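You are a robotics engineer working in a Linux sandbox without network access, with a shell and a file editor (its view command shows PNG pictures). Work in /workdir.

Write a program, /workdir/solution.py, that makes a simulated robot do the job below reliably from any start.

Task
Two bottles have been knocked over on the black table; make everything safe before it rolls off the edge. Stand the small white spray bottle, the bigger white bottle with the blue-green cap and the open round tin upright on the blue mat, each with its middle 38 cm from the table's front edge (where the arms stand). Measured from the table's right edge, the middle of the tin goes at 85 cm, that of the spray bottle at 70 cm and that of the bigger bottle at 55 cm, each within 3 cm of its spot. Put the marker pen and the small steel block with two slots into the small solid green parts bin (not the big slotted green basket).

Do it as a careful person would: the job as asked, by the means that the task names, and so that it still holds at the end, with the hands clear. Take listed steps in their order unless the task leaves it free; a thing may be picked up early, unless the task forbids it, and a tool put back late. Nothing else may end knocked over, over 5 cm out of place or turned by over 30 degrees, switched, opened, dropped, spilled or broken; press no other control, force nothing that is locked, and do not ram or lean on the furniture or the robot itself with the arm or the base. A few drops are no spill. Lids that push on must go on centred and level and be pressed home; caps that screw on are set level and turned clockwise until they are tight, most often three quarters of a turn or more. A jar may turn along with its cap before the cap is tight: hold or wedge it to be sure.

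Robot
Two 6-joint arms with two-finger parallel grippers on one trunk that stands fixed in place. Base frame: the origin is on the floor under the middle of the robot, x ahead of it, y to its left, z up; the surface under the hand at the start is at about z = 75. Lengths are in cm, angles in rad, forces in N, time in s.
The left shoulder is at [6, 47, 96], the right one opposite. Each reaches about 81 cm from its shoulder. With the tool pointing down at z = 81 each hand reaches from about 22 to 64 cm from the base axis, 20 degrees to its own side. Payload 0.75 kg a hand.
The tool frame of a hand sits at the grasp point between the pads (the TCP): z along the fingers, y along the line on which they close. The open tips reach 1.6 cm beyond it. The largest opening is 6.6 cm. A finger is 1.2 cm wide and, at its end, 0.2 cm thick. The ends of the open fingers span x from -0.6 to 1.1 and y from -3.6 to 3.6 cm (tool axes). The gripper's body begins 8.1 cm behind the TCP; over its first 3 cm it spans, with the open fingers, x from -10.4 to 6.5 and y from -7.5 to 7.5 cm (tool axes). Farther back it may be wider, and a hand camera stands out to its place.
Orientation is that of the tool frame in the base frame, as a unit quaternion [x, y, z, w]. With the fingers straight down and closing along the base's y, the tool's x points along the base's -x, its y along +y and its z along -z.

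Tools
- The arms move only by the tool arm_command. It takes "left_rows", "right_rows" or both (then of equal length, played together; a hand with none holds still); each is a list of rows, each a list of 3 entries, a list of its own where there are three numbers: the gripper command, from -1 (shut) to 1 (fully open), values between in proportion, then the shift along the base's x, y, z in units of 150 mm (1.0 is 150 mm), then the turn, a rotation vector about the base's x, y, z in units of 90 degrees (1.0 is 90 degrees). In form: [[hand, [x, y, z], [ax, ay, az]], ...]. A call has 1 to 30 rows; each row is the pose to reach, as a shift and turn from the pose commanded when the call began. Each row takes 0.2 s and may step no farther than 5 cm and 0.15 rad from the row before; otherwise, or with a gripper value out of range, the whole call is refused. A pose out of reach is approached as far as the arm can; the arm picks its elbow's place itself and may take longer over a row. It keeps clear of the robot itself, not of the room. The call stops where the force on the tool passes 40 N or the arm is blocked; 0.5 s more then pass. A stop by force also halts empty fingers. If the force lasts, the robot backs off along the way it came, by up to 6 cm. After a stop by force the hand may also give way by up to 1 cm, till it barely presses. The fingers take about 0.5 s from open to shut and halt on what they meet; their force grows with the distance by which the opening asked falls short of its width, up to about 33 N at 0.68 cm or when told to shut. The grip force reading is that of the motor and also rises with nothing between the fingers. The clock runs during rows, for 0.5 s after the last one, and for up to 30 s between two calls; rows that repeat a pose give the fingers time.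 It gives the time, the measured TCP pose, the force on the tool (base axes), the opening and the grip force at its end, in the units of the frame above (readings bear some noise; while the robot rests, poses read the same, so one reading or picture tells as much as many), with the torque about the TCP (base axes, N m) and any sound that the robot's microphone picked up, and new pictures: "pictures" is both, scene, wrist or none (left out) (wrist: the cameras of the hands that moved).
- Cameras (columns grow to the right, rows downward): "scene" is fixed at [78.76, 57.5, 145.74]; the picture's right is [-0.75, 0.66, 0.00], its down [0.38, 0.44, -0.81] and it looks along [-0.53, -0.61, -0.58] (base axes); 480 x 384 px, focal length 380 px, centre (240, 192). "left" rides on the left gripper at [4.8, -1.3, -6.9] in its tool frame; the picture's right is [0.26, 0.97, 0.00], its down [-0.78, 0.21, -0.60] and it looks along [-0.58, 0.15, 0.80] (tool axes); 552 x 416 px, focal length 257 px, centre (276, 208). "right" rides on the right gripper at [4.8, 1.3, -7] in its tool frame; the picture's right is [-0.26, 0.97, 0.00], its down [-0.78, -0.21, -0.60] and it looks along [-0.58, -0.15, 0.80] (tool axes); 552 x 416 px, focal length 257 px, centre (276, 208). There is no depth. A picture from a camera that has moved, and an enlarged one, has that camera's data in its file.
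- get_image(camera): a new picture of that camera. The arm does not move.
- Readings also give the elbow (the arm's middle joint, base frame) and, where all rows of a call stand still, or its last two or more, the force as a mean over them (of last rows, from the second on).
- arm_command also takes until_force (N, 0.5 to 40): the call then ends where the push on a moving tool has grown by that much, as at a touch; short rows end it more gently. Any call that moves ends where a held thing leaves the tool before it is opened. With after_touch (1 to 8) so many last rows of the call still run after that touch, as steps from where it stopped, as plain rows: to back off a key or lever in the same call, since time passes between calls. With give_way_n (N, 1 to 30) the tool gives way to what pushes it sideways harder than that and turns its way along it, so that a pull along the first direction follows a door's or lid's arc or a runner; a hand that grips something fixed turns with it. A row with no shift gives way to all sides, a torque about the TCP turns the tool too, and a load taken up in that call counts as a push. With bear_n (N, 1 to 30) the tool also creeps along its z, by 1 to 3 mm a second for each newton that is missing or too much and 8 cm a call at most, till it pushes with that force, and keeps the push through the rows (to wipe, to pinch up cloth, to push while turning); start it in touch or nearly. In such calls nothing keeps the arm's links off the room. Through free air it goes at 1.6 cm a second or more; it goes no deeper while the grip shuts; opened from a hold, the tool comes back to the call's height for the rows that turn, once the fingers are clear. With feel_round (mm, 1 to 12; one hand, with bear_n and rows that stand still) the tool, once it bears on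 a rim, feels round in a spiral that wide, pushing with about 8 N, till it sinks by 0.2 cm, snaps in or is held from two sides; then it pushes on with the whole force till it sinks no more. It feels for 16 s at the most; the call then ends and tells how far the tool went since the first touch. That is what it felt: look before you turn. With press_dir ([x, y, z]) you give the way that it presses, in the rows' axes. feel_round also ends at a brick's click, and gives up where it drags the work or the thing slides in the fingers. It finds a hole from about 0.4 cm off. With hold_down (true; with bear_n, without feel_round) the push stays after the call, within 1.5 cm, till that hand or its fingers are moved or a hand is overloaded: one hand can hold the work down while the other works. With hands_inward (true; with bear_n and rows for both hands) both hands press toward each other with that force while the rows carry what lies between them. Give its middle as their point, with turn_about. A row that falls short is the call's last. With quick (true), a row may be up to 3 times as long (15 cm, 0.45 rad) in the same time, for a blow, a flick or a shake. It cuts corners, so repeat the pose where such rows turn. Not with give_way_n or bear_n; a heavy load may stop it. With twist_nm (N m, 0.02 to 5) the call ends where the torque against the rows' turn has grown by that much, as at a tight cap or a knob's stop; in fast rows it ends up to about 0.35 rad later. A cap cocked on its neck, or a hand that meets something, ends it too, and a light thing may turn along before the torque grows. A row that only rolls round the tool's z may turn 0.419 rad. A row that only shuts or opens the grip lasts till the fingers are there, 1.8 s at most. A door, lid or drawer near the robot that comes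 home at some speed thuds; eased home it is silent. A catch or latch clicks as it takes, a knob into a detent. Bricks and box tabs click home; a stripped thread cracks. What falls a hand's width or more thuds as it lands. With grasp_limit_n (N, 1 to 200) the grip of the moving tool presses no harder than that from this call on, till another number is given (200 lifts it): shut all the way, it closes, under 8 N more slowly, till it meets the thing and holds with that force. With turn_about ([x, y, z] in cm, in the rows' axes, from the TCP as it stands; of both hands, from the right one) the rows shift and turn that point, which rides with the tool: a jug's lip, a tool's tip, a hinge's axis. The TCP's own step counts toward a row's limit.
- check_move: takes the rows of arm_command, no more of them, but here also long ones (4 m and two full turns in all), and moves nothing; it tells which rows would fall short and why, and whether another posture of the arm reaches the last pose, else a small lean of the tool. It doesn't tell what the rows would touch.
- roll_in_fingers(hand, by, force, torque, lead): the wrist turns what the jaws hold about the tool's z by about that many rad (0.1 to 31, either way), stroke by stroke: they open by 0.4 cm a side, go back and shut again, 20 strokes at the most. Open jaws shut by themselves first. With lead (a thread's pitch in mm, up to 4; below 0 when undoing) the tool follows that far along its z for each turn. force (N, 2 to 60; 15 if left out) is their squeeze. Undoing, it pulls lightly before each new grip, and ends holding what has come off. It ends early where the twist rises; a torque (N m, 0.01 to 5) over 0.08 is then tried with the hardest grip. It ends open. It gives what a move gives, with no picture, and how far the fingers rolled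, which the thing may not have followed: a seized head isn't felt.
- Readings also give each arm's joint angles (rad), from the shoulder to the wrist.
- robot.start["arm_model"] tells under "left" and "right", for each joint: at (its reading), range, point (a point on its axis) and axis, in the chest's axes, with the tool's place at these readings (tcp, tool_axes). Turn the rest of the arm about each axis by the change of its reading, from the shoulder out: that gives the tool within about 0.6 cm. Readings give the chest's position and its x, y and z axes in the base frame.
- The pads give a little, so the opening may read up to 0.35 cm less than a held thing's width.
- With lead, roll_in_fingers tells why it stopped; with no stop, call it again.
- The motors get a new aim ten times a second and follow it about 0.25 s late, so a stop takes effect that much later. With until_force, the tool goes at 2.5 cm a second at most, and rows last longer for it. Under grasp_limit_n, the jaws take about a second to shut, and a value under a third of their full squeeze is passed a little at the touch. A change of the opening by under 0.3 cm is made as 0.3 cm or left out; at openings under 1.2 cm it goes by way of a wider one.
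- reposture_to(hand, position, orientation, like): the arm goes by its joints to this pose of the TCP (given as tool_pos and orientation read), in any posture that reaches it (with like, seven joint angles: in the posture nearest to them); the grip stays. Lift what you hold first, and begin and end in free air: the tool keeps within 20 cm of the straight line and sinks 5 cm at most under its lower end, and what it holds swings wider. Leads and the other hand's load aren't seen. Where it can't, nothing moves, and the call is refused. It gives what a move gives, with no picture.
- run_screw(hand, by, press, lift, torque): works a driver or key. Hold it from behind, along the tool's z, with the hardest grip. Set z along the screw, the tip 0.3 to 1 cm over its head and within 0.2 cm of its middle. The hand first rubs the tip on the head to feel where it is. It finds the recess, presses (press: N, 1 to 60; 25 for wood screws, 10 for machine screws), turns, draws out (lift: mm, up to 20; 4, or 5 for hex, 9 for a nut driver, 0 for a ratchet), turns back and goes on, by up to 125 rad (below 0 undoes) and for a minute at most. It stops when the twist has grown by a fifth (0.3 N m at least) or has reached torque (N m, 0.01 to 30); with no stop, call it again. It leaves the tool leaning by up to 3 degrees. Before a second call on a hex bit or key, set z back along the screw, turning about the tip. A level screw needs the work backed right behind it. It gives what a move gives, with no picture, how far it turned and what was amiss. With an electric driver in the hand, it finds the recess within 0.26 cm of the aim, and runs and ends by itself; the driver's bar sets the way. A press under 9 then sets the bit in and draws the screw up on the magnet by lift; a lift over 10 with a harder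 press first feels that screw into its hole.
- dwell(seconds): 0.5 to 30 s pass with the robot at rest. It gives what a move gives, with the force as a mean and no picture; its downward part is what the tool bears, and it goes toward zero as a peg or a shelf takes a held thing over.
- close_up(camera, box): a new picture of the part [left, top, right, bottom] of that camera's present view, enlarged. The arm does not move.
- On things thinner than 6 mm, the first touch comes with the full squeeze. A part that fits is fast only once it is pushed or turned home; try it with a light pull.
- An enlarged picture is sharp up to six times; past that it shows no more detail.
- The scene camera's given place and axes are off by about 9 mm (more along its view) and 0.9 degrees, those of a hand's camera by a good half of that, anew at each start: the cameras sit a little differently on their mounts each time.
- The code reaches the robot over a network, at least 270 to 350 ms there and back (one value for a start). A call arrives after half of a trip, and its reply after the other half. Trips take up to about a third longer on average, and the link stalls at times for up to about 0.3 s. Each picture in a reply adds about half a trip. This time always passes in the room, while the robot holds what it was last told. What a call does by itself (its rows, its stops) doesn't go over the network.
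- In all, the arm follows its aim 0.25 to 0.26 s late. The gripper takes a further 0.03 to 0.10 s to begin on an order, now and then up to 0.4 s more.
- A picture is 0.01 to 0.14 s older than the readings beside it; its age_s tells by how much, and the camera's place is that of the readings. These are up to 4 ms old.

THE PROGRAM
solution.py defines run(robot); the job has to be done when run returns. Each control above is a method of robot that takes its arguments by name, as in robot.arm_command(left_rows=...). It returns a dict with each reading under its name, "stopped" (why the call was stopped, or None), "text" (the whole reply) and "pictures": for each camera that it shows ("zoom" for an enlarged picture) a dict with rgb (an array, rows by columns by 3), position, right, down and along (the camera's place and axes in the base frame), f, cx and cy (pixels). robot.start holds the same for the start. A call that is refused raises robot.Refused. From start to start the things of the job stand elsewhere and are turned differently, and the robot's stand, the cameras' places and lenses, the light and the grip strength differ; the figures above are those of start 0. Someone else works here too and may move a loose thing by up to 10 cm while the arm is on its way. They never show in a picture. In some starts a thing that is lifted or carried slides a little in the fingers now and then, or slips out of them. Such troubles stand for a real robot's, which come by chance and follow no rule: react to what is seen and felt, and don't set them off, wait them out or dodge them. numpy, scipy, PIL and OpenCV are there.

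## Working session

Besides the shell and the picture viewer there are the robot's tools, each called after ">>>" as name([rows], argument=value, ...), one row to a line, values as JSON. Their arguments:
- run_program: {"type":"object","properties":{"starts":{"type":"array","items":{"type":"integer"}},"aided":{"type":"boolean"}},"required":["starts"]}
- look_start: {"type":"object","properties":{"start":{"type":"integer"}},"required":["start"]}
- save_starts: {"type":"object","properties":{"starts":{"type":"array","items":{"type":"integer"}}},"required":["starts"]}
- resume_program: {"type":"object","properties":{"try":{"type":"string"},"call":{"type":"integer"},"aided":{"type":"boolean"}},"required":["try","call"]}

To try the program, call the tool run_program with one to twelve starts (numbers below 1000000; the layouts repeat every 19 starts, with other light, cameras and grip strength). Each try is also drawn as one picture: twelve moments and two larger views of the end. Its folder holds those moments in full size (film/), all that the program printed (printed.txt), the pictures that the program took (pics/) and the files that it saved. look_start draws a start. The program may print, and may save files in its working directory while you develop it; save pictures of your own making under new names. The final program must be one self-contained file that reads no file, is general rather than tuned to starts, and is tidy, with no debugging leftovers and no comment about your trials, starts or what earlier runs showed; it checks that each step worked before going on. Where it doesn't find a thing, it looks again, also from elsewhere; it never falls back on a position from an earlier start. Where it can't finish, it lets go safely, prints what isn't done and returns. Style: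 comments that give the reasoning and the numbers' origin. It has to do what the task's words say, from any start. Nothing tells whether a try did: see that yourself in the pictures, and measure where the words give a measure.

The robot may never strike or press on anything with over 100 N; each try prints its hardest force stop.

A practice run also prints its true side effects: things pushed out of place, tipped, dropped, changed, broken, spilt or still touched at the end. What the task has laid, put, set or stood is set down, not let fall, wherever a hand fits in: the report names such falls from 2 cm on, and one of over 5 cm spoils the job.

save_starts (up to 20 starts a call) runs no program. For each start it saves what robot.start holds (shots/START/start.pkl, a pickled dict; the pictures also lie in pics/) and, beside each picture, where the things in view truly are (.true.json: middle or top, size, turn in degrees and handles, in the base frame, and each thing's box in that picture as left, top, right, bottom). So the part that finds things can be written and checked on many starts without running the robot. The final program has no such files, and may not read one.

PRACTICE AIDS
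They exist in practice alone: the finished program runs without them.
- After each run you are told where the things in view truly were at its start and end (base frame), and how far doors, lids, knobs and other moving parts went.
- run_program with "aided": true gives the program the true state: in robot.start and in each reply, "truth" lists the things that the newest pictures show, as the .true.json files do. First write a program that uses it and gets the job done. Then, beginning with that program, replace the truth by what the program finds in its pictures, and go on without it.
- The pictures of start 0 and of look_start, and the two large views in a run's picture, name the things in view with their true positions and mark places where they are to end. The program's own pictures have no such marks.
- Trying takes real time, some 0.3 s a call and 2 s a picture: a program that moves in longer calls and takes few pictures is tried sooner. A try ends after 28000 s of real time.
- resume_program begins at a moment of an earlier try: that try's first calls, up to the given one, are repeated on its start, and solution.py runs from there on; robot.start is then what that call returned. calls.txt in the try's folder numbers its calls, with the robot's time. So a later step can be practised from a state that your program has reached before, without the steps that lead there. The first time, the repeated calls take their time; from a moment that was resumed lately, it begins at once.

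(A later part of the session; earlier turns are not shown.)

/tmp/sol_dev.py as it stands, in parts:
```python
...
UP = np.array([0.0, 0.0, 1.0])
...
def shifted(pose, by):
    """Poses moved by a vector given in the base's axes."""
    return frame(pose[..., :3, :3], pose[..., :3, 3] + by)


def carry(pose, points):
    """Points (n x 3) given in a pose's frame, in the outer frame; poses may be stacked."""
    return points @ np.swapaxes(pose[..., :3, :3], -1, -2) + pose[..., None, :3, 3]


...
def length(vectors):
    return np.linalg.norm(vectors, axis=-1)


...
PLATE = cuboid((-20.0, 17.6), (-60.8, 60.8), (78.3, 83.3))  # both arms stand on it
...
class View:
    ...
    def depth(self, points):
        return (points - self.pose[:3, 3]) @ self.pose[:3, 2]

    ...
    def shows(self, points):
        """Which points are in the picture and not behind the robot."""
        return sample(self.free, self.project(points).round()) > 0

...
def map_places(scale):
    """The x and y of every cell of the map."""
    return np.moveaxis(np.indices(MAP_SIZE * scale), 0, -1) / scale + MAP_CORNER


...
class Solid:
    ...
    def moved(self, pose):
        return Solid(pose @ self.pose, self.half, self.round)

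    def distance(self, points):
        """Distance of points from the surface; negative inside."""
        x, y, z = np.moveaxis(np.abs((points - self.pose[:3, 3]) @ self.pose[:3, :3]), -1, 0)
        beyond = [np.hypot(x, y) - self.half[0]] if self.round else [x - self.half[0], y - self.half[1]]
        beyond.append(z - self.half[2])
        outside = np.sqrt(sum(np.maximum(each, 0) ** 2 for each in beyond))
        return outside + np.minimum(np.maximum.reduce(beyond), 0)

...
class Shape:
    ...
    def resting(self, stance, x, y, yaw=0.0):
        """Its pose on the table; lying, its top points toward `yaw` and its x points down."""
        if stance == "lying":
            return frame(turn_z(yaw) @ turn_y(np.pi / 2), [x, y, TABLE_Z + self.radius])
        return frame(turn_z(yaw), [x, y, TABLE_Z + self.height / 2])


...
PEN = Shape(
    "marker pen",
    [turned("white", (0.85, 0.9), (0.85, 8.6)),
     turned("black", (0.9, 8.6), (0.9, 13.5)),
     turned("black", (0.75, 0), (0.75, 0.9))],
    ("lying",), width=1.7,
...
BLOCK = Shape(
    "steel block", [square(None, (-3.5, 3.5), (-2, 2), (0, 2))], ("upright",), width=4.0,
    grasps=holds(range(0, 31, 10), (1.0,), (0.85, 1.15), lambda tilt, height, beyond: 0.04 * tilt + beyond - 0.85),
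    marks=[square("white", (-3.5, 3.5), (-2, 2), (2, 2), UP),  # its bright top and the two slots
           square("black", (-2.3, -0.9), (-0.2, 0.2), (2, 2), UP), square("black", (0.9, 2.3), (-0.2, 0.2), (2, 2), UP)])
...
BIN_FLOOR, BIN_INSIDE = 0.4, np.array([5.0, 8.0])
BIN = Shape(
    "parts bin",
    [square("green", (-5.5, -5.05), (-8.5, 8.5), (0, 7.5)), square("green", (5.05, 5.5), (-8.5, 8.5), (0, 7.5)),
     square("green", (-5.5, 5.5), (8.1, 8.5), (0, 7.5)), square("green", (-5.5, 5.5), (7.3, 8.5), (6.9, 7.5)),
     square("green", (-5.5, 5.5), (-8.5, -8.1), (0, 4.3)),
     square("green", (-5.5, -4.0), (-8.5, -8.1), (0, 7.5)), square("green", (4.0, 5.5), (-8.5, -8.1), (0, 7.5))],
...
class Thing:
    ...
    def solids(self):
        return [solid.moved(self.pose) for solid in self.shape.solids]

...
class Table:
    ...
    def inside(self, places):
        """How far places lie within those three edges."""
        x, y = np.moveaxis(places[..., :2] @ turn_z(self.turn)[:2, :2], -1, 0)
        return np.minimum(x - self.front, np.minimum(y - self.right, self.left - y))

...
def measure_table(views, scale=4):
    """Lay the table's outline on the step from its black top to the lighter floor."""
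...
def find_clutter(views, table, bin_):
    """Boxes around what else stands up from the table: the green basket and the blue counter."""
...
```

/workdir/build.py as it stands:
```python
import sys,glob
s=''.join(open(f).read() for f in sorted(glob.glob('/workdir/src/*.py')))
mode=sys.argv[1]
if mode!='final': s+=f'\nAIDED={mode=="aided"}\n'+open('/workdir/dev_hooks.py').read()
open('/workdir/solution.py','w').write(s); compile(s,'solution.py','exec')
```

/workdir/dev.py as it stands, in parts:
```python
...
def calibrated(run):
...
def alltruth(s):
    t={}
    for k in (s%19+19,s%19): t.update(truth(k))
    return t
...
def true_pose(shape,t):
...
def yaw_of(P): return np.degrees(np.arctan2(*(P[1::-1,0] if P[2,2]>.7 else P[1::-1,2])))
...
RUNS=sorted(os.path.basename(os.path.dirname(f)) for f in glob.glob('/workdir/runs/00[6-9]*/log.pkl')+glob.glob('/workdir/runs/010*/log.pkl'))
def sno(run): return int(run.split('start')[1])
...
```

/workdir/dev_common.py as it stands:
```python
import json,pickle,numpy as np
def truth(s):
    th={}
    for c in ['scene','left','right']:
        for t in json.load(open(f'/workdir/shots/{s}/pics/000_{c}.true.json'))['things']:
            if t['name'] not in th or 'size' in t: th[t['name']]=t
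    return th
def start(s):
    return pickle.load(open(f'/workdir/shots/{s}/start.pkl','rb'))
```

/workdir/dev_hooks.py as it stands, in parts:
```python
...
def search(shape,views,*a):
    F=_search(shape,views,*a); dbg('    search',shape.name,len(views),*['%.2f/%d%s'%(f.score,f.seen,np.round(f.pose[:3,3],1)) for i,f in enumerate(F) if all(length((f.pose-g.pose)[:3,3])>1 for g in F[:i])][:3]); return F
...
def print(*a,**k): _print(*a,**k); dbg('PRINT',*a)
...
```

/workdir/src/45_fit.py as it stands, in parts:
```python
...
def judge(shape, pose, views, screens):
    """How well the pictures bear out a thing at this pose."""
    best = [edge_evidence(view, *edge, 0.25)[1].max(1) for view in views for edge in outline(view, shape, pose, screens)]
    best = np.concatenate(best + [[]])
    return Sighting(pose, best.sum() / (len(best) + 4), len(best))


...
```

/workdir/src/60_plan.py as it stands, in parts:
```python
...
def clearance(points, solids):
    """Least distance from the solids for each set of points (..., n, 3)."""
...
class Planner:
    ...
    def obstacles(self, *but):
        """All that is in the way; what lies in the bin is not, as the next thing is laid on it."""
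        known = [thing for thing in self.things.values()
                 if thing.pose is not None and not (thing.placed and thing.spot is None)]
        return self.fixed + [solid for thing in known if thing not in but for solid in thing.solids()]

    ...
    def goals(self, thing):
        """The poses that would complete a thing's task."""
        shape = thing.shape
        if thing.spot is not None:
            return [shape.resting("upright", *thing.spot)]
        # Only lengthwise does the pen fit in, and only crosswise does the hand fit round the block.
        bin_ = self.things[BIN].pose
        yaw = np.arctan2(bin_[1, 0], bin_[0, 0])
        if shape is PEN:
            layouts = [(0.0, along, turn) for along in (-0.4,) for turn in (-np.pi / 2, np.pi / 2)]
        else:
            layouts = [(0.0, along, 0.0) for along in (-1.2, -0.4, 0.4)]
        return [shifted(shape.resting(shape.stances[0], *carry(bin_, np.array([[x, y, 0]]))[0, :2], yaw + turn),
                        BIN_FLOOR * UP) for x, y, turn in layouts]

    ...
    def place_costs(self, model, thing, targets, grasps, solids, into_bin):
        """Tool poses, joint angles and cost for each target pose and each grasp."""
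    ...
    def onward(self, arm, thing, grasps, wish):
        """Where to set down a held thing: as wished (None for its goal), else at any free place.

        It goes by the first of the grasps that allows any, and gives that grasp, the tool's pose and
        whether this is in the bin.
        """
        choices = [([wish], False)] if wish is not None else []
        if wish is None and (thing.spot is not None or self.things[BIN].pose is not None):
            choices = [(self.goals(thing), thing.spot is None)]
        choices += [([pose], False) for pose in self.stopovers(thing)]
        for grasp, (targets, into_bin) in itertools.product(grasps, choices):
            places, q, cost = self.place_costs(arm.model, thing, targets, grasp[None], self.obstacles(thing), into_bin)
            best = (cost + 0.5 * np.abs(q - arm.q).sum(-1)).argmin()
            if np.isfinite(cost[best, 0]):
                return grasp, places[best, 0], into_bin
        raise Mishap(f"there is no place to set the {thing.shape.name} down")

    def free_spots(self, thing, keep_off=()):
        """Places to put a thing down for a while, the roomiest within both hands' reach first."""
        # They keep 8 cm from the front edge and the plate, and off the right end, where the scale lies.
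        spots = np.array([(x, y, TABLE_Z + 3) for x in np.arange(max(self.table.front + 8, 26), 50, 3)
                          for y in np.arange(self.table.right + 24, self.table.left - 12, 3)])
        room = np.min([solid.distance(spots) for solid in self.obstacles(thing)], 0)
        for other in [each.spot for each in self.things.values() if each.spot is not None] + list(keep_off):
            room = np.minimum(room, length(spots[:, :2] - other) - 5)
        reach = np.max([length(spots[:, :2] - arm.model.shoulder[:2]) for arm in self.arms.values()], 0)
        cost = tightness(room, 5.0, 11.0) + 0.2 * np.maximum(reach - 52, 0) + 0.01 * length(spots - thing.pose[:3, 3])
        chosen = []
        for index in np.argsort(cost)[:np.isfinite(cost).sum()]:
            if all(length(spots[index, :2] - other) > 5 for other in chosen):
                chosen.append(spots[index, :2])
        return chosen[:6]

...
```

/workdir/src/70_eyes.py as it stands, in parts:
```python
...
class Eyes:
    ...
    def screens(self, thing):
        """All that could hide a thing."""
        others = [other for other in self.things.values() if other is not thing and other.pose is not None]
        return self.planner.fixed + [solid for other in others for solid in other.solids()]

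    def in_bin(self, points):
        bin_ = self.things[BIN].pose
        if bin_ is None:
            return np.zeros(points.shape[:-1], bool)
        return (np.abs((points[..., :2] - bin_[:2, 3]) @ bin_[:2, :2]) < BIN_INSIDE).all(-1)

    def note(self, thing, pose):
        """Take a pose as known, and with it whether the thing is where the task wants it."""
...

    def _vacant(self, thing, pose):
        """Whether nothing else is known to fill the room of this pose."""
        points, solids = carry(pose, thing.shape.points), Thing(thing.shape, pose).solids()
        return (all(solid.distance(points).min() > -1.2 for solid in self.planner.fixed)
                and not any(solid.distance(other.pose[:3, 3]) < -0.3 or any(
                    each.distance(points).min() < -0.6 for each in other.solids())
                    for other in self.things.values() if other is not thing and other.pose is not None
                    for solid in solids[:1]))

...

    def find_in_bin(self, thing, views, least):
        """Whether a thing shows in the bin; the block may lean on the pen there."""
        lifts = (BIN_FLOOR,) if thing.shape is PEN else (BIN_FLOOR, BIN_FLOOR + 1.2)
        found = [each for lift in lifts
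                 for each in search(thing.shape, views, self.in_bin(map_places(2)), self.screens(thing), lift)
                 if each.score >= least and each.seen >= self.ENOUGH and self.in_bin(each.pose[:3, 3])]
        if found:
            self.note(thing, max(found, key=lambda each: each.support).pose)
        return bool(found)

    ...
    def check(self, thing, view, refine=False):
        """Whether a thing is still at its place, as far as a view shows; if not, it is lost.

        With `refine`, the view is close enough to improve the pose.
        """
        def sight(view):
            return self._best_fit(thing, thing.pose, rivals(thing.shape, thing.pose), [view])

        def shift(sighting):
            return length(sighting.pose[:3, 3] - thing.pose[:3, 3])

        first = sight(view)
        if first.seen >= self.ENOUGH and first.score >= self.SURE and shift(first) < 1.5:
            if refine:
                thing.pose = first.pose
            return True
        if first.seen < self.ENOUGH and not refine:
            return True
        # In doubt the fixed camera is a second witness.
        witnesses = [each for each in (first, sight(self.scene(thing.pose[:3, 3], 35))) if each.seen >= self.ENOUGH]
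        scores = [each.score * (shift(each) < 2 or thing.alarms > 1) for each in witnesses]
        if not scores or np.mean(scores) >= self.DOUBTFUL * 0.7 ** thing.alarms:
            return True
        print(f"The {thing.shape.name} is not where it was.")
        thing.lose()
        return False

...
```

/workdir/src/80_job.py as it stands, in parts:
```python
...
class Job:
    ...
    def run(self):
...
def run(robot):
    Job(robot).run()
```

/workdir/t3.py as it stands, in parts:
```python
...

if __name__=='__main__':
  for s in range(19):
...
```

```bash
cd /workdir && python - <<'EOF'
import re
p='src/70_eyes.py'; s=open(p).read()
a=s.index('    def _vacant(self'); b=s.index('    def find_in_bin(')
s=s[:a]+'''    def _credible(self, thing, sighting):
        """Whether a sighting is clear, well on the table, and where nothing else is known to be."""
        pose = sighting.pose
        # The block's plain bright top has the most look-alikes, such as labels and displays.
        least = self.FOUND + 0.08 * (thing.shape is BLOCK)
        if sighting.score < least or sighting.seen < 2 * self.ENOUGH or self.planner.table.inside(pose[:3, 3]) < 1.2:
            return False
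        points, body = carry(pose, thing.shape.points), thing.shape.solids[0].moved(pose)
        others = [other for other in self.things.values() if other is not thing and other.pose is not None]
        return (clearance(points, self.planner.fixed) > -1.2
                and all(body.distance(other.pose[:3, 3]) > -0.3 and clearance(points, other.solids()) > -0.6
                        for other in others))

    def find(self, things, views, reach=np.inf):
        """Search for things, within `reach` of their hints."""
        # The big things come first, as they may hide parts of the small ones.
        self._find_on_table([thing for thing in things if thing.shape not in (PEN, BLOCK)], views, reach)
        small = [thing for thing in things if thing.shape in (PEN, BLOCK)]
        expected = [thing for thing in small if thing.hint is not None and self.in_bin(thing.hint)]
        for thing in expected:
            self.find_in_bin(thing, views, self.FOUND)
        self._find_on_table([thing for thing in small if thing.pose is None], views, reach)
        for thing in small:
            if thing.pose is None and thing not in expected:
                self.find_in_bin(thing, views, self.FOUND)

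    def _find_on_table(self, things, views, reach):
        places, found = map_places(2), []
        open_ = (self.planner.table.inside(places) > 0) & (places[..., 0] > PLATE[..., 0].max()) & ~self.in_bin(places)
        for thing in things:
            area = open_ if thing.hint is None else open_ & (length(places - thing.hint[:2]) < reach)
            found += [(each, thing) for each in search(thing.shape, views, area, self.screens(thing))]
        # White things resemble each other, so the clearest sightings claim their places first.
        clearest = {thing: max([each.score for each, owner in found if owner is thing], default=0) for thing in things}
        for sighting, thing in sorted(found, key=lambda pair: (-clearest[pair[1]], -pair[0].support)):
            if thing.pose is None and self._credible(thing, sighting):
                if thing.hint is not None and length(sighting.pose[:3, 3] - thing.hint) < 1:
                    thing.alarms += 1
                self.note(thing, sighting.pose)

'''+s[b:]
s=s.replace('''        scores = [each.score * (shift(each) < 2 or thing.alarms > 1) for each in witnesses]
        if not scores or np.mean(scores) >= self.DOUBTFUL * 0.7 ** thing.alarms:
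            return True
''','''        scores = [each.score * (shift(each) < 2 or thing.alarms > 1) for each in witnesses]
        weights = [each.seen for each in witnesses]
        if not scores or np.average(scores, weights=weights) >= self.DOUBTFUL * 0.7 ** thing.alarms:
            return True
''')
open(p,'w').write(s)
p='src/60_plan.py'; s=open(p).read()
s=s.replace('''        for grasp, (targets, into_bin) in itertools.product(grasps, choices):
            places, q, cost = self.place_costs(arm.model, thing, targets, grasp[None], self.obstacles(thing), into_bin)
''','''        # If the fingertips reach lower than the thing, they will meet the table first, so it ends a little higher.
        for grasp, (targets, into_bin), higher in itertools.product(grasps, choices, (0.0, 0.5, 1.0)):
            targets = shifted(np.array(targets), higher * UP)
            places, q, cost = self.place_costs(arm.model, thing, targets, grasp[None], self.obstacles(thing), into_bin)
''')
s=s.replace('''            room = np.minimum(room, length(spots[:, :2] - other) - 5)
''','''            room = np.minimum(room, length(spots[:, :2] - other) - 5)
        for other in self.things.values():
            if other.pose is None and other.hint is not None:
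                room = np.minimum(room, length(spots - other.hint) - 10)  # it may have been moved that far
''')
s=s.replace('''[(0.0, along, turn) for along in (-0.4,) for turn in (-np.pi / 2, np.pi / 2)]''','''[(-0.4, -np.pi / 2), (-0.4, np.pi / 2)]''')
s=s.replace('''[(0.0, along, 0.0) for along in (-1.2, -0.4, 0.4)]''','''[(-1.2, 0.0), (-0.4, 0.0), (0.4, 0.0)]''')
s=s.replace('''        return [shifted(shape.resting(shape.stances[0], *carry(bin_, np.array([[x, y, 0]]))[0, :2], yaw + turn),
                        BIN_FLOOR * UP) for x, y, turn in layouts]''','''        return [shifted(shape.resting(shape.stances[0], *(bin_[:2, 3] + along * bin_[:2, 1]), yaw + turn),
                        BIN_FLOOR * UP) for along, turn in layouts]''')
open(p,'w').write(s)
EOF
cat > t21.py <<'EOF'
from dev import *
import multiprocessing as mp
class R: pass
def one(run):
    st,V,C=calibrated(run); S=[v for v in V if v.tag in('start','survey','zoom')]; T=alltruth(sno(run))
    r=R(); r.start=st; j=Job(r); j.planner.table=measure_table(S); j.eyes.find(list(j.things.values()),S); o=[]
    for sh,t in j.things.items():
        P=true_pose(sh,T)
        if t.pose is None: o.append('none'); continue
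        near=[v for v in S if v.shows(carry(t.pose,sh.points[::7])).mean()>.3]; near=sorted(near,key=lambda v:v.depth(t.pose[:3,3])/v.f)[:8]
        sc=judge(sh,t.pose,near,j.eyes.screens(t))
        o.append('%.1f/%.0f(%.2f)'%(length((t.pose-P)[:3,3]),0 if sh.round and P[2,2]>.7 else (yaw_of(t.pose)-yaw_of(P)+90)%(180 if sh is BLOCK else 360)-90,sc.score))
    return ' '.join([run.ljust(12),*[x.ljust(14) for x in o],str(len(find_clutter(S,j.planner.table,j.things[BIN].pose)))])
if __name__=='__main__':
    runs=sys.argv[1:] or RUNS+sorted(os.path.basename(os.path.dirname(f)) for f in glob.glob('runs/017*/log.pkl'))
    with mp.Pool(4) as p:
        for l in p.imap(one,runs): print(l,flush=True)
EOF
nproc; OMP_NUM_THREADS=1 timeout 560 python t21.py
```

```text
2
006_start2   0.1/0(0.86)    0.2/0(0.90)    0.2/0(0.87)    0.2/-1(0.73)   0.1/0(0.87)    0.0/-1(0.82)   3
006_start6   0.8/0(0.90)    0.8/-1(0.90)   0.9/0(0.83)    0.7/-1(0.76)   0.7/-1(0.91)   0.8/-1(0.79)   3
007_start10  0.2/-0(0.89)   0.4/0(0.87)    0.3/0(0.85)    0.5/2(0.69)    0.3/0(0.85)    0.4/-0(0.75)   2
007_start13  0.6/0(0.85)    0.4/0(0.87)    0.9/0(0.84)    0.4/-1(0.74)   0.4/0(0.90)    0.2/-0(0.77)   2
007_start14  0.4/0(0.90)    0.5/0(0.87)    0.3/0(0.84)    0.4/-0(0.70)   0.5/0(0.84)    0.7/-1(0.75)   3
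007_start18  0.5/-1(0.91)   0.6/0(0.87)    0.3/0(0.83)    0.5/-2(0.70)   0.5/-1(0.88)   0.9/-1(0.80)   2
007_start3   0.5/0(0.85)    0.3/0(0.87)    0.4/0(0.84)    0.4/1(0.74)    0.3/0(0.86)    0.2/0(0.77)    2
007_start5   0.2/0(0.89)    0.1/0(0.83)    0.3/0(0.83)    0.3/-0(0.82)   0.1/-0(0.75)   0.1/0(0.81)    2
008_start4   0.4/0(0.87)    0.2/0(0.86)    0.5/0(0.85)    0.2/1(0.77)    0.3/-0(0.90)   0.2/0(0.81)    2
009_start3   0.3/0(0.87)    0.2/0(0.88)    0.3/0(0.84)    0.2/-1(0.77)   0.2/0(0.84)    0.1/0(0.78)    2
010_start19  0.6/-0(0.90)   0.4/0(0.84)    0.5/0(0.83)    0.0/-2(0.68)   0.4/1(0.82)    0.4/1(0.81)    3
010_start20  0.1/0(0.88)    0.2/0(0.87)    0.1/0(0.85)    0.2/-2(0.78)   0.1/0(0.88)    0.2/-1(0.77)   3
010_start21  0.1/0(0.84)    0.1/0(0.91)    0.2/0(0.82)    0.2/1(0.71)    0.1/0(0.85)    0.1/-1(0.80)   3
010_start23  0.4/0(0.90)    0.2/0(0.79)    0.5/0(0.85)    0.3/-0(0.76)   0.3/-0(0.88)   0.1/0(0.81)    3
010_start24  0.3/0(0.89)    0.3/0(0.83)    0.2/0(0.82)    0.4/-0(0.79)   0.3/-0(0.84)   0.2/-0(0.75)   2
010_start25  0.9/0(0.87)    0.9/-1(0.90)   1.0/0(0.84)    0.8/-1(0.70)   0.7/-1(0.93)   0.8/-0(0.82)   2
010_start28  0.6/0(0.89)    0.3/0(0.88)    0.3/0(0.84)    0.3/4(0.66)    0.3/0(0.84)    0.2/-0(0.79)   4
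010_start29  0.3/-0(0.88)   0.4/0(0.86)    0.3/0(0.87)    0.5/2(0.69)    0.3/0(0.88)    0.4/-0(0.74)   2
010_start31  0.3/0(0.85)    0.3/0(0.83)    0.3/0(0.85)    0.2/-1(0.73)   0.3/1(0.85)    0.1/0(0.79)    3
010_start32  1.0/0(0.92)    0.8/0(0.82)    1.2/0(0.83)    1.0/-2(0.70)   0.8/0(0.90)    0.5/1(0.78)    2
010_start37  0.5/-1(0.91)   0.7/0(0.87)    0.3/0(0.87)    0.5/-2(0.71)   0.5/-1(0.91)   0.8/-1(0.79)   2
017_start38  0.5/-0(0.89)   0.3/0(0.85)    0.4/0(0.86)    0.4/-2(0.71)   0.3/1(0.86)    0.2/-0(0.78)   2
017_start40  0.2/0(0.84)    0.1/0(0.88)    0.3/0(0.86)    0.2/0(0.74)    0.2/0(0.89)    0.1/-0(0.80)   3
017_start42  0.5/0(0.89)    0.5/0(0.83)    0.7/0(0.82)    0.5/1(0.75)    0.5/-0(0.85)   0.2/-0(0.75)   3
017_start43  0.3/0(0.88)    0.4/0(0.80)    0.2/0(0.84)    0.5/-0(0.81)   0.4/-0(0.85)   0.2/-0(0.76)   2
017_start44  0.9/0(0.88)    0.9/-1(0.90)   0.9/0(0.83)    0.7/-1(0.70)   0.7/-1(0.93)   0.8/-0(0.80)   2
017_start45  0.9/0(0.81)    0.9/0(0.87)    0.8/0(0.85)    0.8/-1(0.68)   0.8/-1(0.87)   1.1/-1(0.76)   2
017_start46  0.3/0(0.87)    0.3/0(0.88)    0.4/0(0.84)    0.4/0(0.76)    0.3/1(0.87)    0.0/-0(0.80)   4
017_start47  1.1/0(0.90)    0.3/0(0.90)    0.3/0(0.84)    0.3/4(0.72)    0.3/0(0.83)    0.3/-0(0.81)   2
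017_start48  0.2/-0(0.88)   0.1/0(0.84)    0.2/0(0.85)    0.2/1(0.67)    0.1/0(0.88)    0.1/-0(0.71)   2
017_start49  0.2/0(0.90)    0.2/0(0.88)    0.4/0(0.85)    0.5/2(0.73)    0.1/-0(0.84)   0.4/0(0.78)    3
017_start50  0.2/0(0.87)    0.2/0(0.85)    0.2/0(0.85)    0.2/0(0.73)    0.3/0(0.85)    0.1/1(0.74)    2
017_start51  0.9/0(0.90)    0.8/0(0.79)    1.1/0(0.82)    0.9/-2(0.68)   0.7/1(0.87)    0.5/1(0.76)    2
```

```bash
cd /workdir && python build.py dev && df -h /workdir | tail -1
```

```text
/dev/vda        252G  3.9G   78G   5% /
```

>>> run_program(starts=[52,53,54,55,56,58,60,59,65,68])

```text
start 52: the program ran to its end; ended at 393 s after 226 calls; force stops 0; side effects: none; picture: runs/018_start52/film.png
truly, at the start (base frame, cm): white spray bottle middle [42.0, 5.4, 80.4], turned -90.0 degrees; blue mat top [64.0, 5.0, 75.0], turned -90.0 degrees; refill bottle middle [44.0, -13.2, 82.9], turned -90.0 degrees; cream tin middle [38.0, 30.0, 78.3], turned -118.0 degrees; gauge block middle [44.5, -24.0, 76.0], turned 115.0 degrees; green spare bin middle [31.2, -43.9, 78.7], turned -64.0 degrees; marker pen middle [42.2, 14.4, 75.9], turned -165.0 degrees; spray button middle [42.0, 5.4, 87.8], slid to -0.0 (shut 0.0, open 0.5); refill cap middle [44.0, -13.2, 90.4], turned -90.0 degrees; spray head middle [42.0, 5.4, 81.3], turned -90.0 degrees
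truly, at the end (base frame, cm): white spray bottle middle [61.3, 8.5, 80.4], turned -30.0 degrees; blue mat top [64.0, 5.0, 75.0], turned -90.0 degrees; refill bottle middle [61.4, -6.8, 82.9], turned -119.0 degrees; cream tin middle [61.1, 23.4, 78.3], turned -122.0 degrees; gauge block middle [31.1, -42.1, 77.5], turned 117.0 degrees; green spare bin middle [31.1, -43.6, 78.7], turned -64.0 degrees; marker pen middle [31.7, -44.2, 76.3], turned 24.0 degrees; parts scale tare button middle [51.4, -57.3, 76.9], slid to -0.0 (shut 0.0, open 0.2)
truly, parts that move: spray button slides from 0 (shut) to 5 (open) mm: -0 at the start, -0 to -0 on the way, -0 at the end; parts scale tare button slides from 0 (shut) to 2 (open) mm: -0 at the start, -0 to -0 on the way, -0 at the end; counter key slides from 0 (shut) to 6 (open) mm: -0 at the start, -0 to -0 on the way, -0 at the end; reset knob turns from 0 (shut) to 360 (open) degrees: -0 at the start, -0 to -0 on the way, -0 at the end
All five things are in their places.

start 53: the program ran to its end; ended at 388 s after 232 calls; force stops 0; side effects: none; picture: runs/018_start53/film.png
truly, at the start (base frame, cm): white spray bottle middle [42.0, 0.4, 80.4], turned -90.0 degrees; blue mat top [64.0, 0.0, 75.0], turned -90.0 degrees; refill bottle middle [44.0, -18.2, 82.9], turned -90.0 degrees; cream tin middle [36.7, 10.9, 78.3], turned 96.0 degrees; gauge block middle [31.1, -20.7, 76.0], turned -143.0 degrees; green spare bin middle [35.7, -42.1, 78.7], turned 80.0 degrees; marker pen middle [41.0, -9.0, 75.9], turned -120.0 degrees; refill cap middle [44.0, -18.2, 90.4], turned -90.0 degrees; spray button middle [42.0, 0.4, 87.8], slid to -0.0 (shut 0.0, open 0.5); spray head middle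 [42.0, 0.4, 81.3], turned -90.0 degrees; counter key middle [52.9, -39.0, 80.8], slid to -0.0 (shut 0.0, open 0.6)
truly, at the end (base frame, cm): white spray bottle middle [61.2, 3.6, 80.4], turned -46.0 degrees; blue mat top [64.0, 0.0, 75.0], turned -90.0 degrees; refill bottle middle [61.5, -11.2, 82.9], turned -150.0 degrees; cream tin middle [61.4, 18.6, 78.3], turned 112.0 degrees; gauge block middle [37.2, -40.9, 77.7], turned -100.0 degrees; green spare bin middle [35.7, -42.1, 78.7], turned 80.0 degrees; marker pen middle [35.9, -42.0, 76.2], turned 171.0 degrees; parts scale tare button middle [51.4, -62.3, 76.9], slid to -0.0 (shut 0.0, open 0.2); counter key middle [52.9, -39.0, 80.8], slid to -0.0 (shut 0.0, open 0.6); reset knob middle [52.7, -41.9, 78.0], turned to -0.0 degrees (shut 0.0, open 360.0)
truly, parts that move: spray button slides from 0 (shut) to 5 (open) mm: -0 at the start, -0 to -0 on the way, -0 at the end; counter key slides from 0 (shut) to 6 (open) mm: -0 at the start, -0 to -0 on the way, -0 at the end; reset knob turns from 0 (shut) to 360 (open) degrees: -0 at the start, -0 to -0 on the way, -0 at the end; parts scale tare button slides from 0 (shut) to 2 (open) mm: -0 at the start, -0 to -0 on the way, -0 at the end
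Trouble: the right arm stopped: stopped in row 3 (right hand): the held thing left the tool; the commanded pose is now the measured one.
All five things are in their places.

start 54: the program ran to its end; ended at 398 s after 239 calls; force stops 1, the hardest at 40 N; side effects: none; picture: runs/018_start54/film.png
truly, at the start (base frame, cm): white spray bottle middle [37.2, 9.1, 77.1], turned -52.0 degrees; blue mat top [54.0, 5.0, 75.0], turned -90.0 degrees; refill bottle middle [34.0, -13.2, 82.9], turned -90.0 degrees; cream tin middle [28.1, 26.9, 78.3], turned -109.0 degrees; gauge block middle [41.4, -11.3, 76.0], turned -147.0 degrees; green spare bin middle [26.9, -36.0, 78.7], turned -9.0 degrees; marker pen middle [29.7, -0.5, 75.8], turned 134.0 degrees; refill cap middle [34.0, -13.2, 90.4], turned -90.0 degrees; spray head middle [38.0, 9.7, 77.1], turned -52.0 degrees; spray button middle [43.1, 13.7, 77.1], slid to -0.0 (shut 0.0, open 0.5); counter key middle [42.9, -34.0, 80.8], slid to -0.0 (shut 0.0, open 0.6); tally counter middle [42.5, -34.0, 77.3], turned -90.0 degrees
truly, at the end (base frame, cm): white spray bottle middle [51.4, 8.5, 80.4], turned -90.0 degrees; blue mat top [54.0, 5.0, 75.0], turned -90.0 degrees; refill bottle middle [51.7, -6.2, 82.9], turned -74.0 degrees; cream tin middle [51.4, 23.5, 78.3], turned -100.0 degrees; gauge block middle [27.1, -35.6, 78.1], turned 169.0 degrees; green spare bin middle [27.4, -36.1, 78.8], turned -9.0 degrees; marker pen middle [27.0, -36.9, 76.2], turned -99.0 degrees; parts scale tare button middle [41.4, -57.3, 76.9], slid to -0.0 (shut 0.0, open 0.2); parts scale middle [50.0, -51.8, 75.9], turned -90.0 degrees; counter key middle [42.9, -34.0, 80.8], slid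 to -0.0 (shut 0.0, open 0.6); reset knob middle [42.7, -36.9, 78.0], turned to -0.0 degrees (shut 0.0, open 360.0); tally counter middle [42.5, -34.0, 77.3], turned -90.0 degrees
truly, parts that move: spray button slides from 0 (shut) to 5 (open) mm: -0 at the start, -0 to -0 on the way, -0 at the end; counter key slides from 0 (shut) to 6 (open) mm: -0 at the start, -0 to -0 on the way, -0 at the end; parts scale tare button slides from 0 (shut) to 2 (open) mm: -0 at the start, -0 to -0 on the way, -0 at the end; reset knob turns from 0 (shut) to 360 (open) degrees: -0 at the start, -0 to -0 on the way, -0 at the end
Trouble: the right arm stopped: stopped in row 1 (right hand): the force on the tool passed its limit at 40 N (the readings are from after the stop); the commanded pose is now the measured one.
All five things are in their places.

start 55: the program ran to its end; ended at 410 s after 245 calls; force stops 0; side effects: none; picture: runs/018_start55/film.png
truly, at the start (base frame, cm): white spray bottle middle [37.0, 5.4, 80.4], turned -90.0 degrees; blue mat top [59.0, 5.0, 75.0], turned -90.0 degrees; refill bottle middle [39.0, -13.2, 82.9], turned -90.0 degrees; cream tin middle [29.4, 37.2, 78.3], turned -46.0 degrees; gauge block middle [34.1, -5.4, 76.0], turned -9.0 degrees; green spare bin middle [32.4, -33.3, 78.7], turned 37.0 degrees; marker pen middle [36.7, 16.7, 75.9], turned -71.0 degrees; refill cap middle [39.0, -13.2, 90.4], turned -90.0 degrees; spray button middle [37.0, 5.4, 87.8], slid to -0.0 (shut 0.0, open 0.5); spray head middle [37.0, 5.4, 81.3], turned -90.0 degrees
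truly, at the end (base frame, cm): white spray bottle middle [56.1, 8.7, 80.4], turned -56.0 degrees; blue mat top [59.0, 5.0, 75.0], turned -90.0 degrees; refill bottle middle [56.3, -5.6, 82.9], turned -151.0 degrees; cream tin middle [56.6, 23.9, 78.3], turned -33.0 degrees; gauge block middle [33.5, -32.5, 77.7], turned 37.0 degrees; green spare bin middle [32.4, -33.3, 78.7], turned 37.0 degrees; marker pen middle [32.8, -33.9, 76.3], turned -54.0 degrees; parts scale tare button middle [46.4, -57.3, 76.9], slid to -0.0 (shut 0.0, open 0.2); parts scale middle [55.0, -51.8, 75.9], turned -90.0 degrees; reset knob middle [47.7, -36.9, 78.0], turned to -0.0 degrees (shut 0.0, open 360.0); counter key middle [47.9, -34.0, 80.8], slid to -0.0 (shut 0.0, open 0.6)
truly, parts that move: spray button slides from 0 (shut) to 5 (open) mm: -0 at the start, -0 to -0 on the way, -0 at the end; parts scale tare button slides from 0 (shut) to 2 (open) mm: -0 at the start, -0 to -0 on the way, -0 at the end; reset knob turns from 0 (shut) to 360 (open) degrees: -0 at the start, -0 to -0 on the way, -0 at the end; counter key slides from 0 (shut) to 6 (open) mm: -0 at the start, -0 to -0 on the way, -0 at the end
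The tin is not where it was.
All five things are in their places.

start 56: the program ran to its end; ended at 368 s after 203 calls; force stops 0; side effects: none; picture: runs/018_start56/film.png
truly, at the start (base frame, cm): white spray bottle middle [30.9, 9.2, 77.2], turned 171.0 degrees; blue mat top [54.0, 0.0, 75.0], turned -90.0 degrees; refill bottle middle [34.0, -18.2, 82.9], turned -90.0 degrees; cream tin middle [24.6, 10.0, 78.3], turned 110.0 degrees; gauge block middle [31.6, -7.0, 76.0], turned 65.0 degrees; green spare bin middle [28.3, -26.3, 78.7], turned 72.0 degrees; marker pen middle [32.0, -1.0, 75.8], turned 0.0 degrees; refill cap middle [34.0, -18.2, 90.4], turned -90.0 degrees; spray head middle [31.1, 10.1, 77.2], turned 171.0 degrees; spray button middle [32.1, 16.5, 77.2], slid to -0.0 (shut 0.0, open 0.5); counter key middle [42.9, -39.0, 80.8], slid to -0.0 (shut 0.0, open 0.6); tally counter middle [42.5, -39.0, 77.3], turned -90.0 degrees; reset knob middle [42.7, -41.9, 78.0], turned to -0.0 degrees (shut 0.0, open 360.0)
truly, at the end (base frame, cm): white spray bottle middle [51.9, 3.5, 80.4], turned 85.0 degrees; blue mat top [54.0, 0.0, 75.0], turned -90.0 degrees; refill bottle middle [51.4, -11.5, 82.9], turned -105.0 degrees; cream tin middle [51.5, 18.5, 78.3], turned 150.0 degrees; gauge block middle [27.7, -27.5, 77.4], turned 71.0 degrees; green spare bin middle [28.3, -26.3, 78.7], turned 72.0 degrees; marker pen middle [28.8, -25.6, 76.3], turned -18.0 degrees; parts scale tare button middle [41.4, -62.3, 76.9], slid to -0.0 (shut 0.0, open 0.2); counter key middle [42.9, -39.0, 80.8], slid to -0.0 (shut 0.0, open 0.6); reset knob middle [42.7, -41.9, 78.0], turned to -0.0 degrees (shut 0.0, open 360.0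); parts scale middle [50.0, -56.8, 75.9], turned -90.0 degrees; tally counter middle [42.5, -39.0, 77.3], turned -90.0 degrees
truly, parts that move: spray button slides from 0 (shut) to 5 (open) mm: -0 at the start, -0 to -0 on the way, -0 at the end; counter key slides from 0 (shut) to 6 (open) mm: -0 at the start, -0 to -0 on the way, -0 at the end; reset knob turns from 0 (shut) to 360 (open) degrees: -0 at the start, -0 to -0 on the way, -0 at the end; parts scale tare button slides from 0 (shut) to 2 (open) mm: -0 at the start, -0 to -0 on the way, -0 at the end
The tin is not where it was.
All five things are in their places.

start 58: the program ran to its end; ended at 414 s after 240 calls; force stops 0; side effects: none; picture: runs/018_start58/film.png
truly, at the start (base frame, cm): white spray bottle middle [36.9, 10.3, 80.4], turned -90.0 degrees; blue mat top [59.0, 10.0, 75.0], turned -90.0 degrees; refill bottle middle [39.0, -8.2, 82.9], turned -90.0 degrees; cream tin middle [34.7, 29.8, 78.3], turned -25.0 degrees; gauge block middle [35.3, 3.0, 76.0], turned 117.0 degrees; green spare bin middle [26.2, -37.1, 78.7], turned 90.0 degrees; marker pen middle [41.2, 19.3, 75.8], turned -154.0 degrees; spray button middle [36.9, 10.3, 87.8], slid to -0.0 (shut 0.0, open 0.5); spray head middle [36.9, 10.3, 81.3], turned -90.0 degrees; parts scale tare button middle [46.4, -52.3, 76.9], slid to -0.0 (shut 0.0, open 0.2); counter key middle [47.9, -29.0, 80.8], slid to -0.0 (shut 0.0, open 0.6); refill cap middle [39.0, -8.2, 90.4], turned -90.0 degrees; reset knob middle [47.7, -31.9, 78.0], turned to -0.0 degrees (shut 0.0, open 360.0); parts scale middle [55.0, -46.8, 75.9], turned -90.0 degrees; tally counter middle [47.5, -29.0, 77.3], turned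 -90.0 degrees
truly, at the end (base frame, cm): white spray bottle middle [56.0, 13.6, 80.4], turned -67.0 degrees; blue mat top [59.0, 10.0, 75.0], turned -90.0 degrees; refill bottle middle [56.4, -1.7, 82.9], turned -90.0 degrees; cream tin middle [56.3, 29.0, 78.3], turned -29.0 degrees; gauge block middle [27.5, -37.2, 78.1], turned 90.0 degrees; green spare bin middle [26.2, -37.1, 78.8], turned 90.0 degrees; marker pen middle [26.6, -37.1, 76.2], turned -1.0 degrees; parts scale tare button middle [46.4, -52.3, 76.9], slid to -0.0 (shut 0.0, open 0.2)
truly, parts that move: spray button slides from 0 (shut) to 5 (open) mm: -0 at the start, -0 to -0 on the way, -0 at the end; parts scale tare button slides from 0 (shut) to 2 (open) mm: -0 at the start, -0 to -0 on the way, -0 at the end; counter key slides from 0 (shut) to 6 (open) mm: -0 at the start, -0 to -0 on the way, -0 at the end; reset knob turns from 0 (shut) to 360 (open) degrees: -0 at the start, -0 to -0 on the way, -0 at the end
The tin is not where it was.
All five things are in their places.

start 60: the program ran to its end; ended at 332 s after 194 calls; force stops 0; side effects: none; picture: runs/018_start60/film.png
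truly, at the start (base frame, cm): white spray bottle middle [38.5, 10.7, 77.2], turned -57.0 degrees; blue mat top [54.0, 5.0, 75.0], turned -90.0 degrees; refill bottle middle [34.0, -13.2, 82.9], turned -90.0 degrees; cream tin middle [28.3, 23.5, 78.3], turned 117.0 degrees; gauge block middle [39.8, -19.7, 76.0], turned -91.0 degrees; green spare bin middle [27.0, -40.2, 78.7], turned -151.0 degrees; marker pen middle [33.8, 2.4, 75.9], turned 124.0 degrees; refill cap middle [34.0, -13.2, 90.4], turned -90.0 degrees; spray head middle [39.3, 11.2, 77.1], turned -57.0 degrees; spray button middle [44.7, 14.7, 77.1], slid to -0.0 (shut 0.0, open 0.5); counter key middle [42.9, -34.0, 80.8], slid to -0.0 (shut 0.0, open 0.6); tally counter middle [42.5, -34.0, 77.3], turned -90.0 degrees; reset knob middle [42.7, -36.9, 78.0], turned to -0.0 degrees (shut 0.0, open 360.0)
truly, at the end (base frame, cm): white spray bottle middle [51.2, 8.6, 80.4], turned -121.0 degrees; blue mat top [54.0, 5.0, 75.0], turned -90.0 degrees; refill bottle middle [51.0, -6.2, 82.9], turned -75.0 degrees; cream tin middle [51.3, 23.8, 78.3], turned 128.0 degrees; gauge block middle [25.6, -41.4, 77.5], turned -150.0 degrees; green spare bin middle [26.6, -40.4, 78.7], turned -151.0 degrees; marker pen middle [27.2, -39.7, 76.3], turned 119.0 degrees; parts scale tare button middle [41.4, -57.3, 76.9], slid to -0.0 (shut 0.0, open 0.2); parts scale middle [50.0, -51.8, 75.9], turned -90.0 degrees; reset knob middle [42.7, -36.9, 78.0], turned to -0.0 degrees (shut 0.0, open 360.0); counter key middle [42.9, -34.0, 80.8], slid to -0.0 (shut 0.0, open 0.6)
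truly, parts that move: spray button slides from 0 (shut) to 5 (open) mm: -0 at the start, -0 to -0 on the way, -0 at the end; counter key slides from 0 (shut) to 6 (open) mm: -0 at the start, -0 to -0 on the way, -0 at the end; reset knob turns from 0 (shut) to 360 (open) degrees: -0 at the start, -0 to -0 on the way, -0 at the end; parts scale tare button slides from 0 (shut) to 2 (open) mm: -0 at the start, -0 to -0 on the way, -0 at the end
All five things are in their places.

start 59: the program ran to its end; ended at 381 s after 231 calls; force stops 0; side effects: none; picture: runs/018_start59/film.png
truly, at the start (base frame, cm): white spray bottle middle [32.0, 5.4, 80.4], turned -90.0 degrees; blue mat top [54.0, 5.0, 75.0], turned -90.0 degrees; refill bottle middle [34.0, -13.2, 82.9], turned -90.0 degrees; cream tin middle [26.9, 24.9, 78.3], turned 40.0 degrees; gauge block middle [37.3, -2.2, 76.0], turned -138.0 degrees; green spare bin middle [28.0, -38.1, 78.7], turned 0.0 degrees; marker pen middle [32.5, 9.8, 75.9], turned -17.0 degrees; refill cap middle [34.0, -13.2, 90.4], turned -90.0 degrees; spray button middle [32.0, 5.4, 87.8], slid to -0.0 (shut 0.0, open 0.5); spray head middle [32.0, 5.4, 81.3], turned -90.0 degrees; counter key middle [42.9, -34.0, 80.8], slid to -0.0 (shut 0.0, open 0.6); tally counter middle [42.5, -34.0, 77.3], turned -90.0 degrees
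truly, at the end (base frame, cm): white spray bottle middle [50.6, 9.0, 80.4], turned -59.0 degrees; blue mat top [54.0, 5.0, 75.0], turned -90.0 degrees; refill bottle middle [51.0, -6.3, 82.9], turned -76.0 degrees; cream tin middle [51.2, 23.4, 78.3], turned 48.0 degrees; gauge block middle [26.3, -37.8, 77.5], turned 178.0 degrees; green spare bin middle [27.5, -38.1, 78.7], turned -1.0 degrees; marker pen middle [28.2, -39.0, 76.3], turned -91.0 degrees; parts scale tare button middle [41.4, -57.3, 76.9], slid to -0.0 (shut 0.0, open 0.2); parts scale middle [50.0, -51.8, 75.9], turned -90.0 degrees; reset knob middle [42.7, -36.9, 78.0], turned to -0.0 degrees (shut 0.0, open 360.0); counter key middle [42.9, -34.0, 80.8], slid to -0.0 (shut 0.0, open 0.6); tally counter middle [42.5, -34.0, 77.3], turned -90.0 degrees
truly, parts that move: spray button slides from 0 (shut) to 5 (open) mm: -0 at the start, -0 to -0 on the way, -0 at the end; counter key slides from 0 (shut) to 6 (open) mm: -0 at the start, -0 to -0 on the way, -0 at the end; parts scale tare button slides from 0 (shut) to 2 (open) mm: -0 at the start, -0 to -0 on the way, -0 at the end; reset knob turns from 0 (shut) to 360 (open) degrees: -0 at the start, -0 to -0 on the way, -0 at the end
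All five things are in their places.

start 65: the program ran to its end; ended at 405 s after 234 calls; force stops 0; side effects: none; picture: runs/018_start65/film.png
truly, at the start (base frame, cm): white spray bottle middle [37.0, 10.4, 80.4], turned -90.0 degrees; blue mat top [59.0, 10.0, 75.0], turned -90.0 degrees; refill bottle middle [39.0, -8.2, 82.9], turned -90.0 degrees; cream tin middle [30.6, 41.8, 78.3], turned 169.0 degrees; gauge block middle [31.7, -7.0, 76.0], turned -74.0 degrees; green spare bin middle [29.8, -40.6, 78.7], turned -168.0 degrees; marker pen middle [37.9, 17.5, 75.9], turned -13.0 degrees; refill cap middle [39.0, -8.2, 90.4], turned -90.0 degrees; spray button middle [37.0, 10.4, 87.8], slid to -0.0 (shut 0.0, open 0.5); spray head middle [37.0, 10.4, 81.3], turned -90.0 degrees; counter key middle [47.9, -29.0, 80.8], slid to -0.0 (shut 0.0, open 0.6)
truly, at the end (base frame, cm): white spray bottle middle [56.7, 13.9, 80.4], turned -60.0 degrees; blue mat top [59.0, 10.0, 75.0], turned -90.0 degrees; refill bottle middle [56.0, -0.9, 82.9], turned -90.0 degrees; cream tin middle [56.4, 28.8, 78.3], turned 158.0 degrees; gauge block middle [27.7, -39.8, 77.5], turned -167.0 degrees; green spare bin middle [29.3, -40.8, 78.7], turned -168.0 degrees; marker pen middle [29.8, -40.3, 76.4], turned -77.0 degrees
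truly, parts that move: spray button slides from 0 (shut) to 5 (open) mm: -0 at the start, -0 to -0 on the way, -0 at the end; counter key slides from 0 (shut) to 6 (open) mm: -0 at the start, -0 to -0 on the way, -0 at the end; parts scale tare button slides from 0 (shut) to 2 (open) mm: -0 at the start, -0 to -0 on the way, -0 at the end; reset knob turns from 0 (shut) to 360 (open) degrees: -0 at the start, -0 to -0 on the way, -0 at the end
The marker pen is not where it was.
All five things are in their places.

start 68: the program ran to its end; ended at 410 s after 244 calls; force stops 0; side effects: none; picture: runs/018_start68/film.png
truly, at the start (base frame, cm): white spray bottle middle [37.0, 5.4, 80.4], turned -90.0 degrees; blue mat top [59.0, 5.0, 75.0], turned -90.0 degrees; refill bottle middle [39.0, -13.2, 82.9], turned -90.0 degrees; cream tin middle [30.3, 32.1, 78.3], turned 45.0 degrees; gauge block middle [26.8, -9.2, 76.0], turned -14.0 degrees; green spare bin middle [31.4, -31.9, 78.7], turned -139.0 degrees; marker pen middle [37.3, 15.7, 75.9], turned -111.0 degrees; refill cap middle [39.0, -13.2, 90.4], turned -90.0 degrees; spray button middle [37.0, 5.4, 87.8], slid to -0.0 (shut 0.0, open 0.5); spray head middle [37.0, 5.4, 81.3], turned -90.0 degrees; counter key middle [47.9, -34.0, 80.8], slid to -0.0 (shut 0.0, open 0.6)
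truly, at the end (base frame, cm): white spray bottle middle [56.5, 8.2, 80.4], turned -60.0 degrees; blue mat top [59.0, 5.0, 75.0], turned -90.0 degrees; refill bottle middle [56.5, -5.8, 82.9], turned -151.0 degrees; cream tin middle [56.5, 23.4, 78.3], turned 54.0 degrees; gauge block middle [31.8, -30.3, 77.4], turned 42.0 degrees; green spare bin middle [31.4, -31.9, 78.7], turned -139.0 degrees; marker pen middle [30.9, -32.8, 76.4], turned -47.0 degrees; parts scale tare button middle [46.4, -57.3, 76.9], slid to -0.0 (shut 0.0, open 0.2); parts scale middle [55.0, -51.8, 75.9], turned -90.0 degrees; counter key middle [47.9, -34.0, 80.8], slid to -0.0 (shut 0.0, open 0.6)
truly, parts that move: spray button slides from 0 (shut) to 5 (open) mm: -0 at the start, -0 to -0 on the way, -0 at the end; counter key slides from 0 (shut) to 6 (open) mm: -0 at the start, -0 to -0 on the way, -0 at the end; parts scale tare button slides from 0 (shut) to 2 (open) mm: -0 at the start, -0 to -0 on the way, -0 at the end; reset knob turns from 0 (shut) to 360 (open) degrees: -0 at the start, -0 to -0 on the way, -0 at the end
The tin is not where it was.
All five things are in their places.
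```

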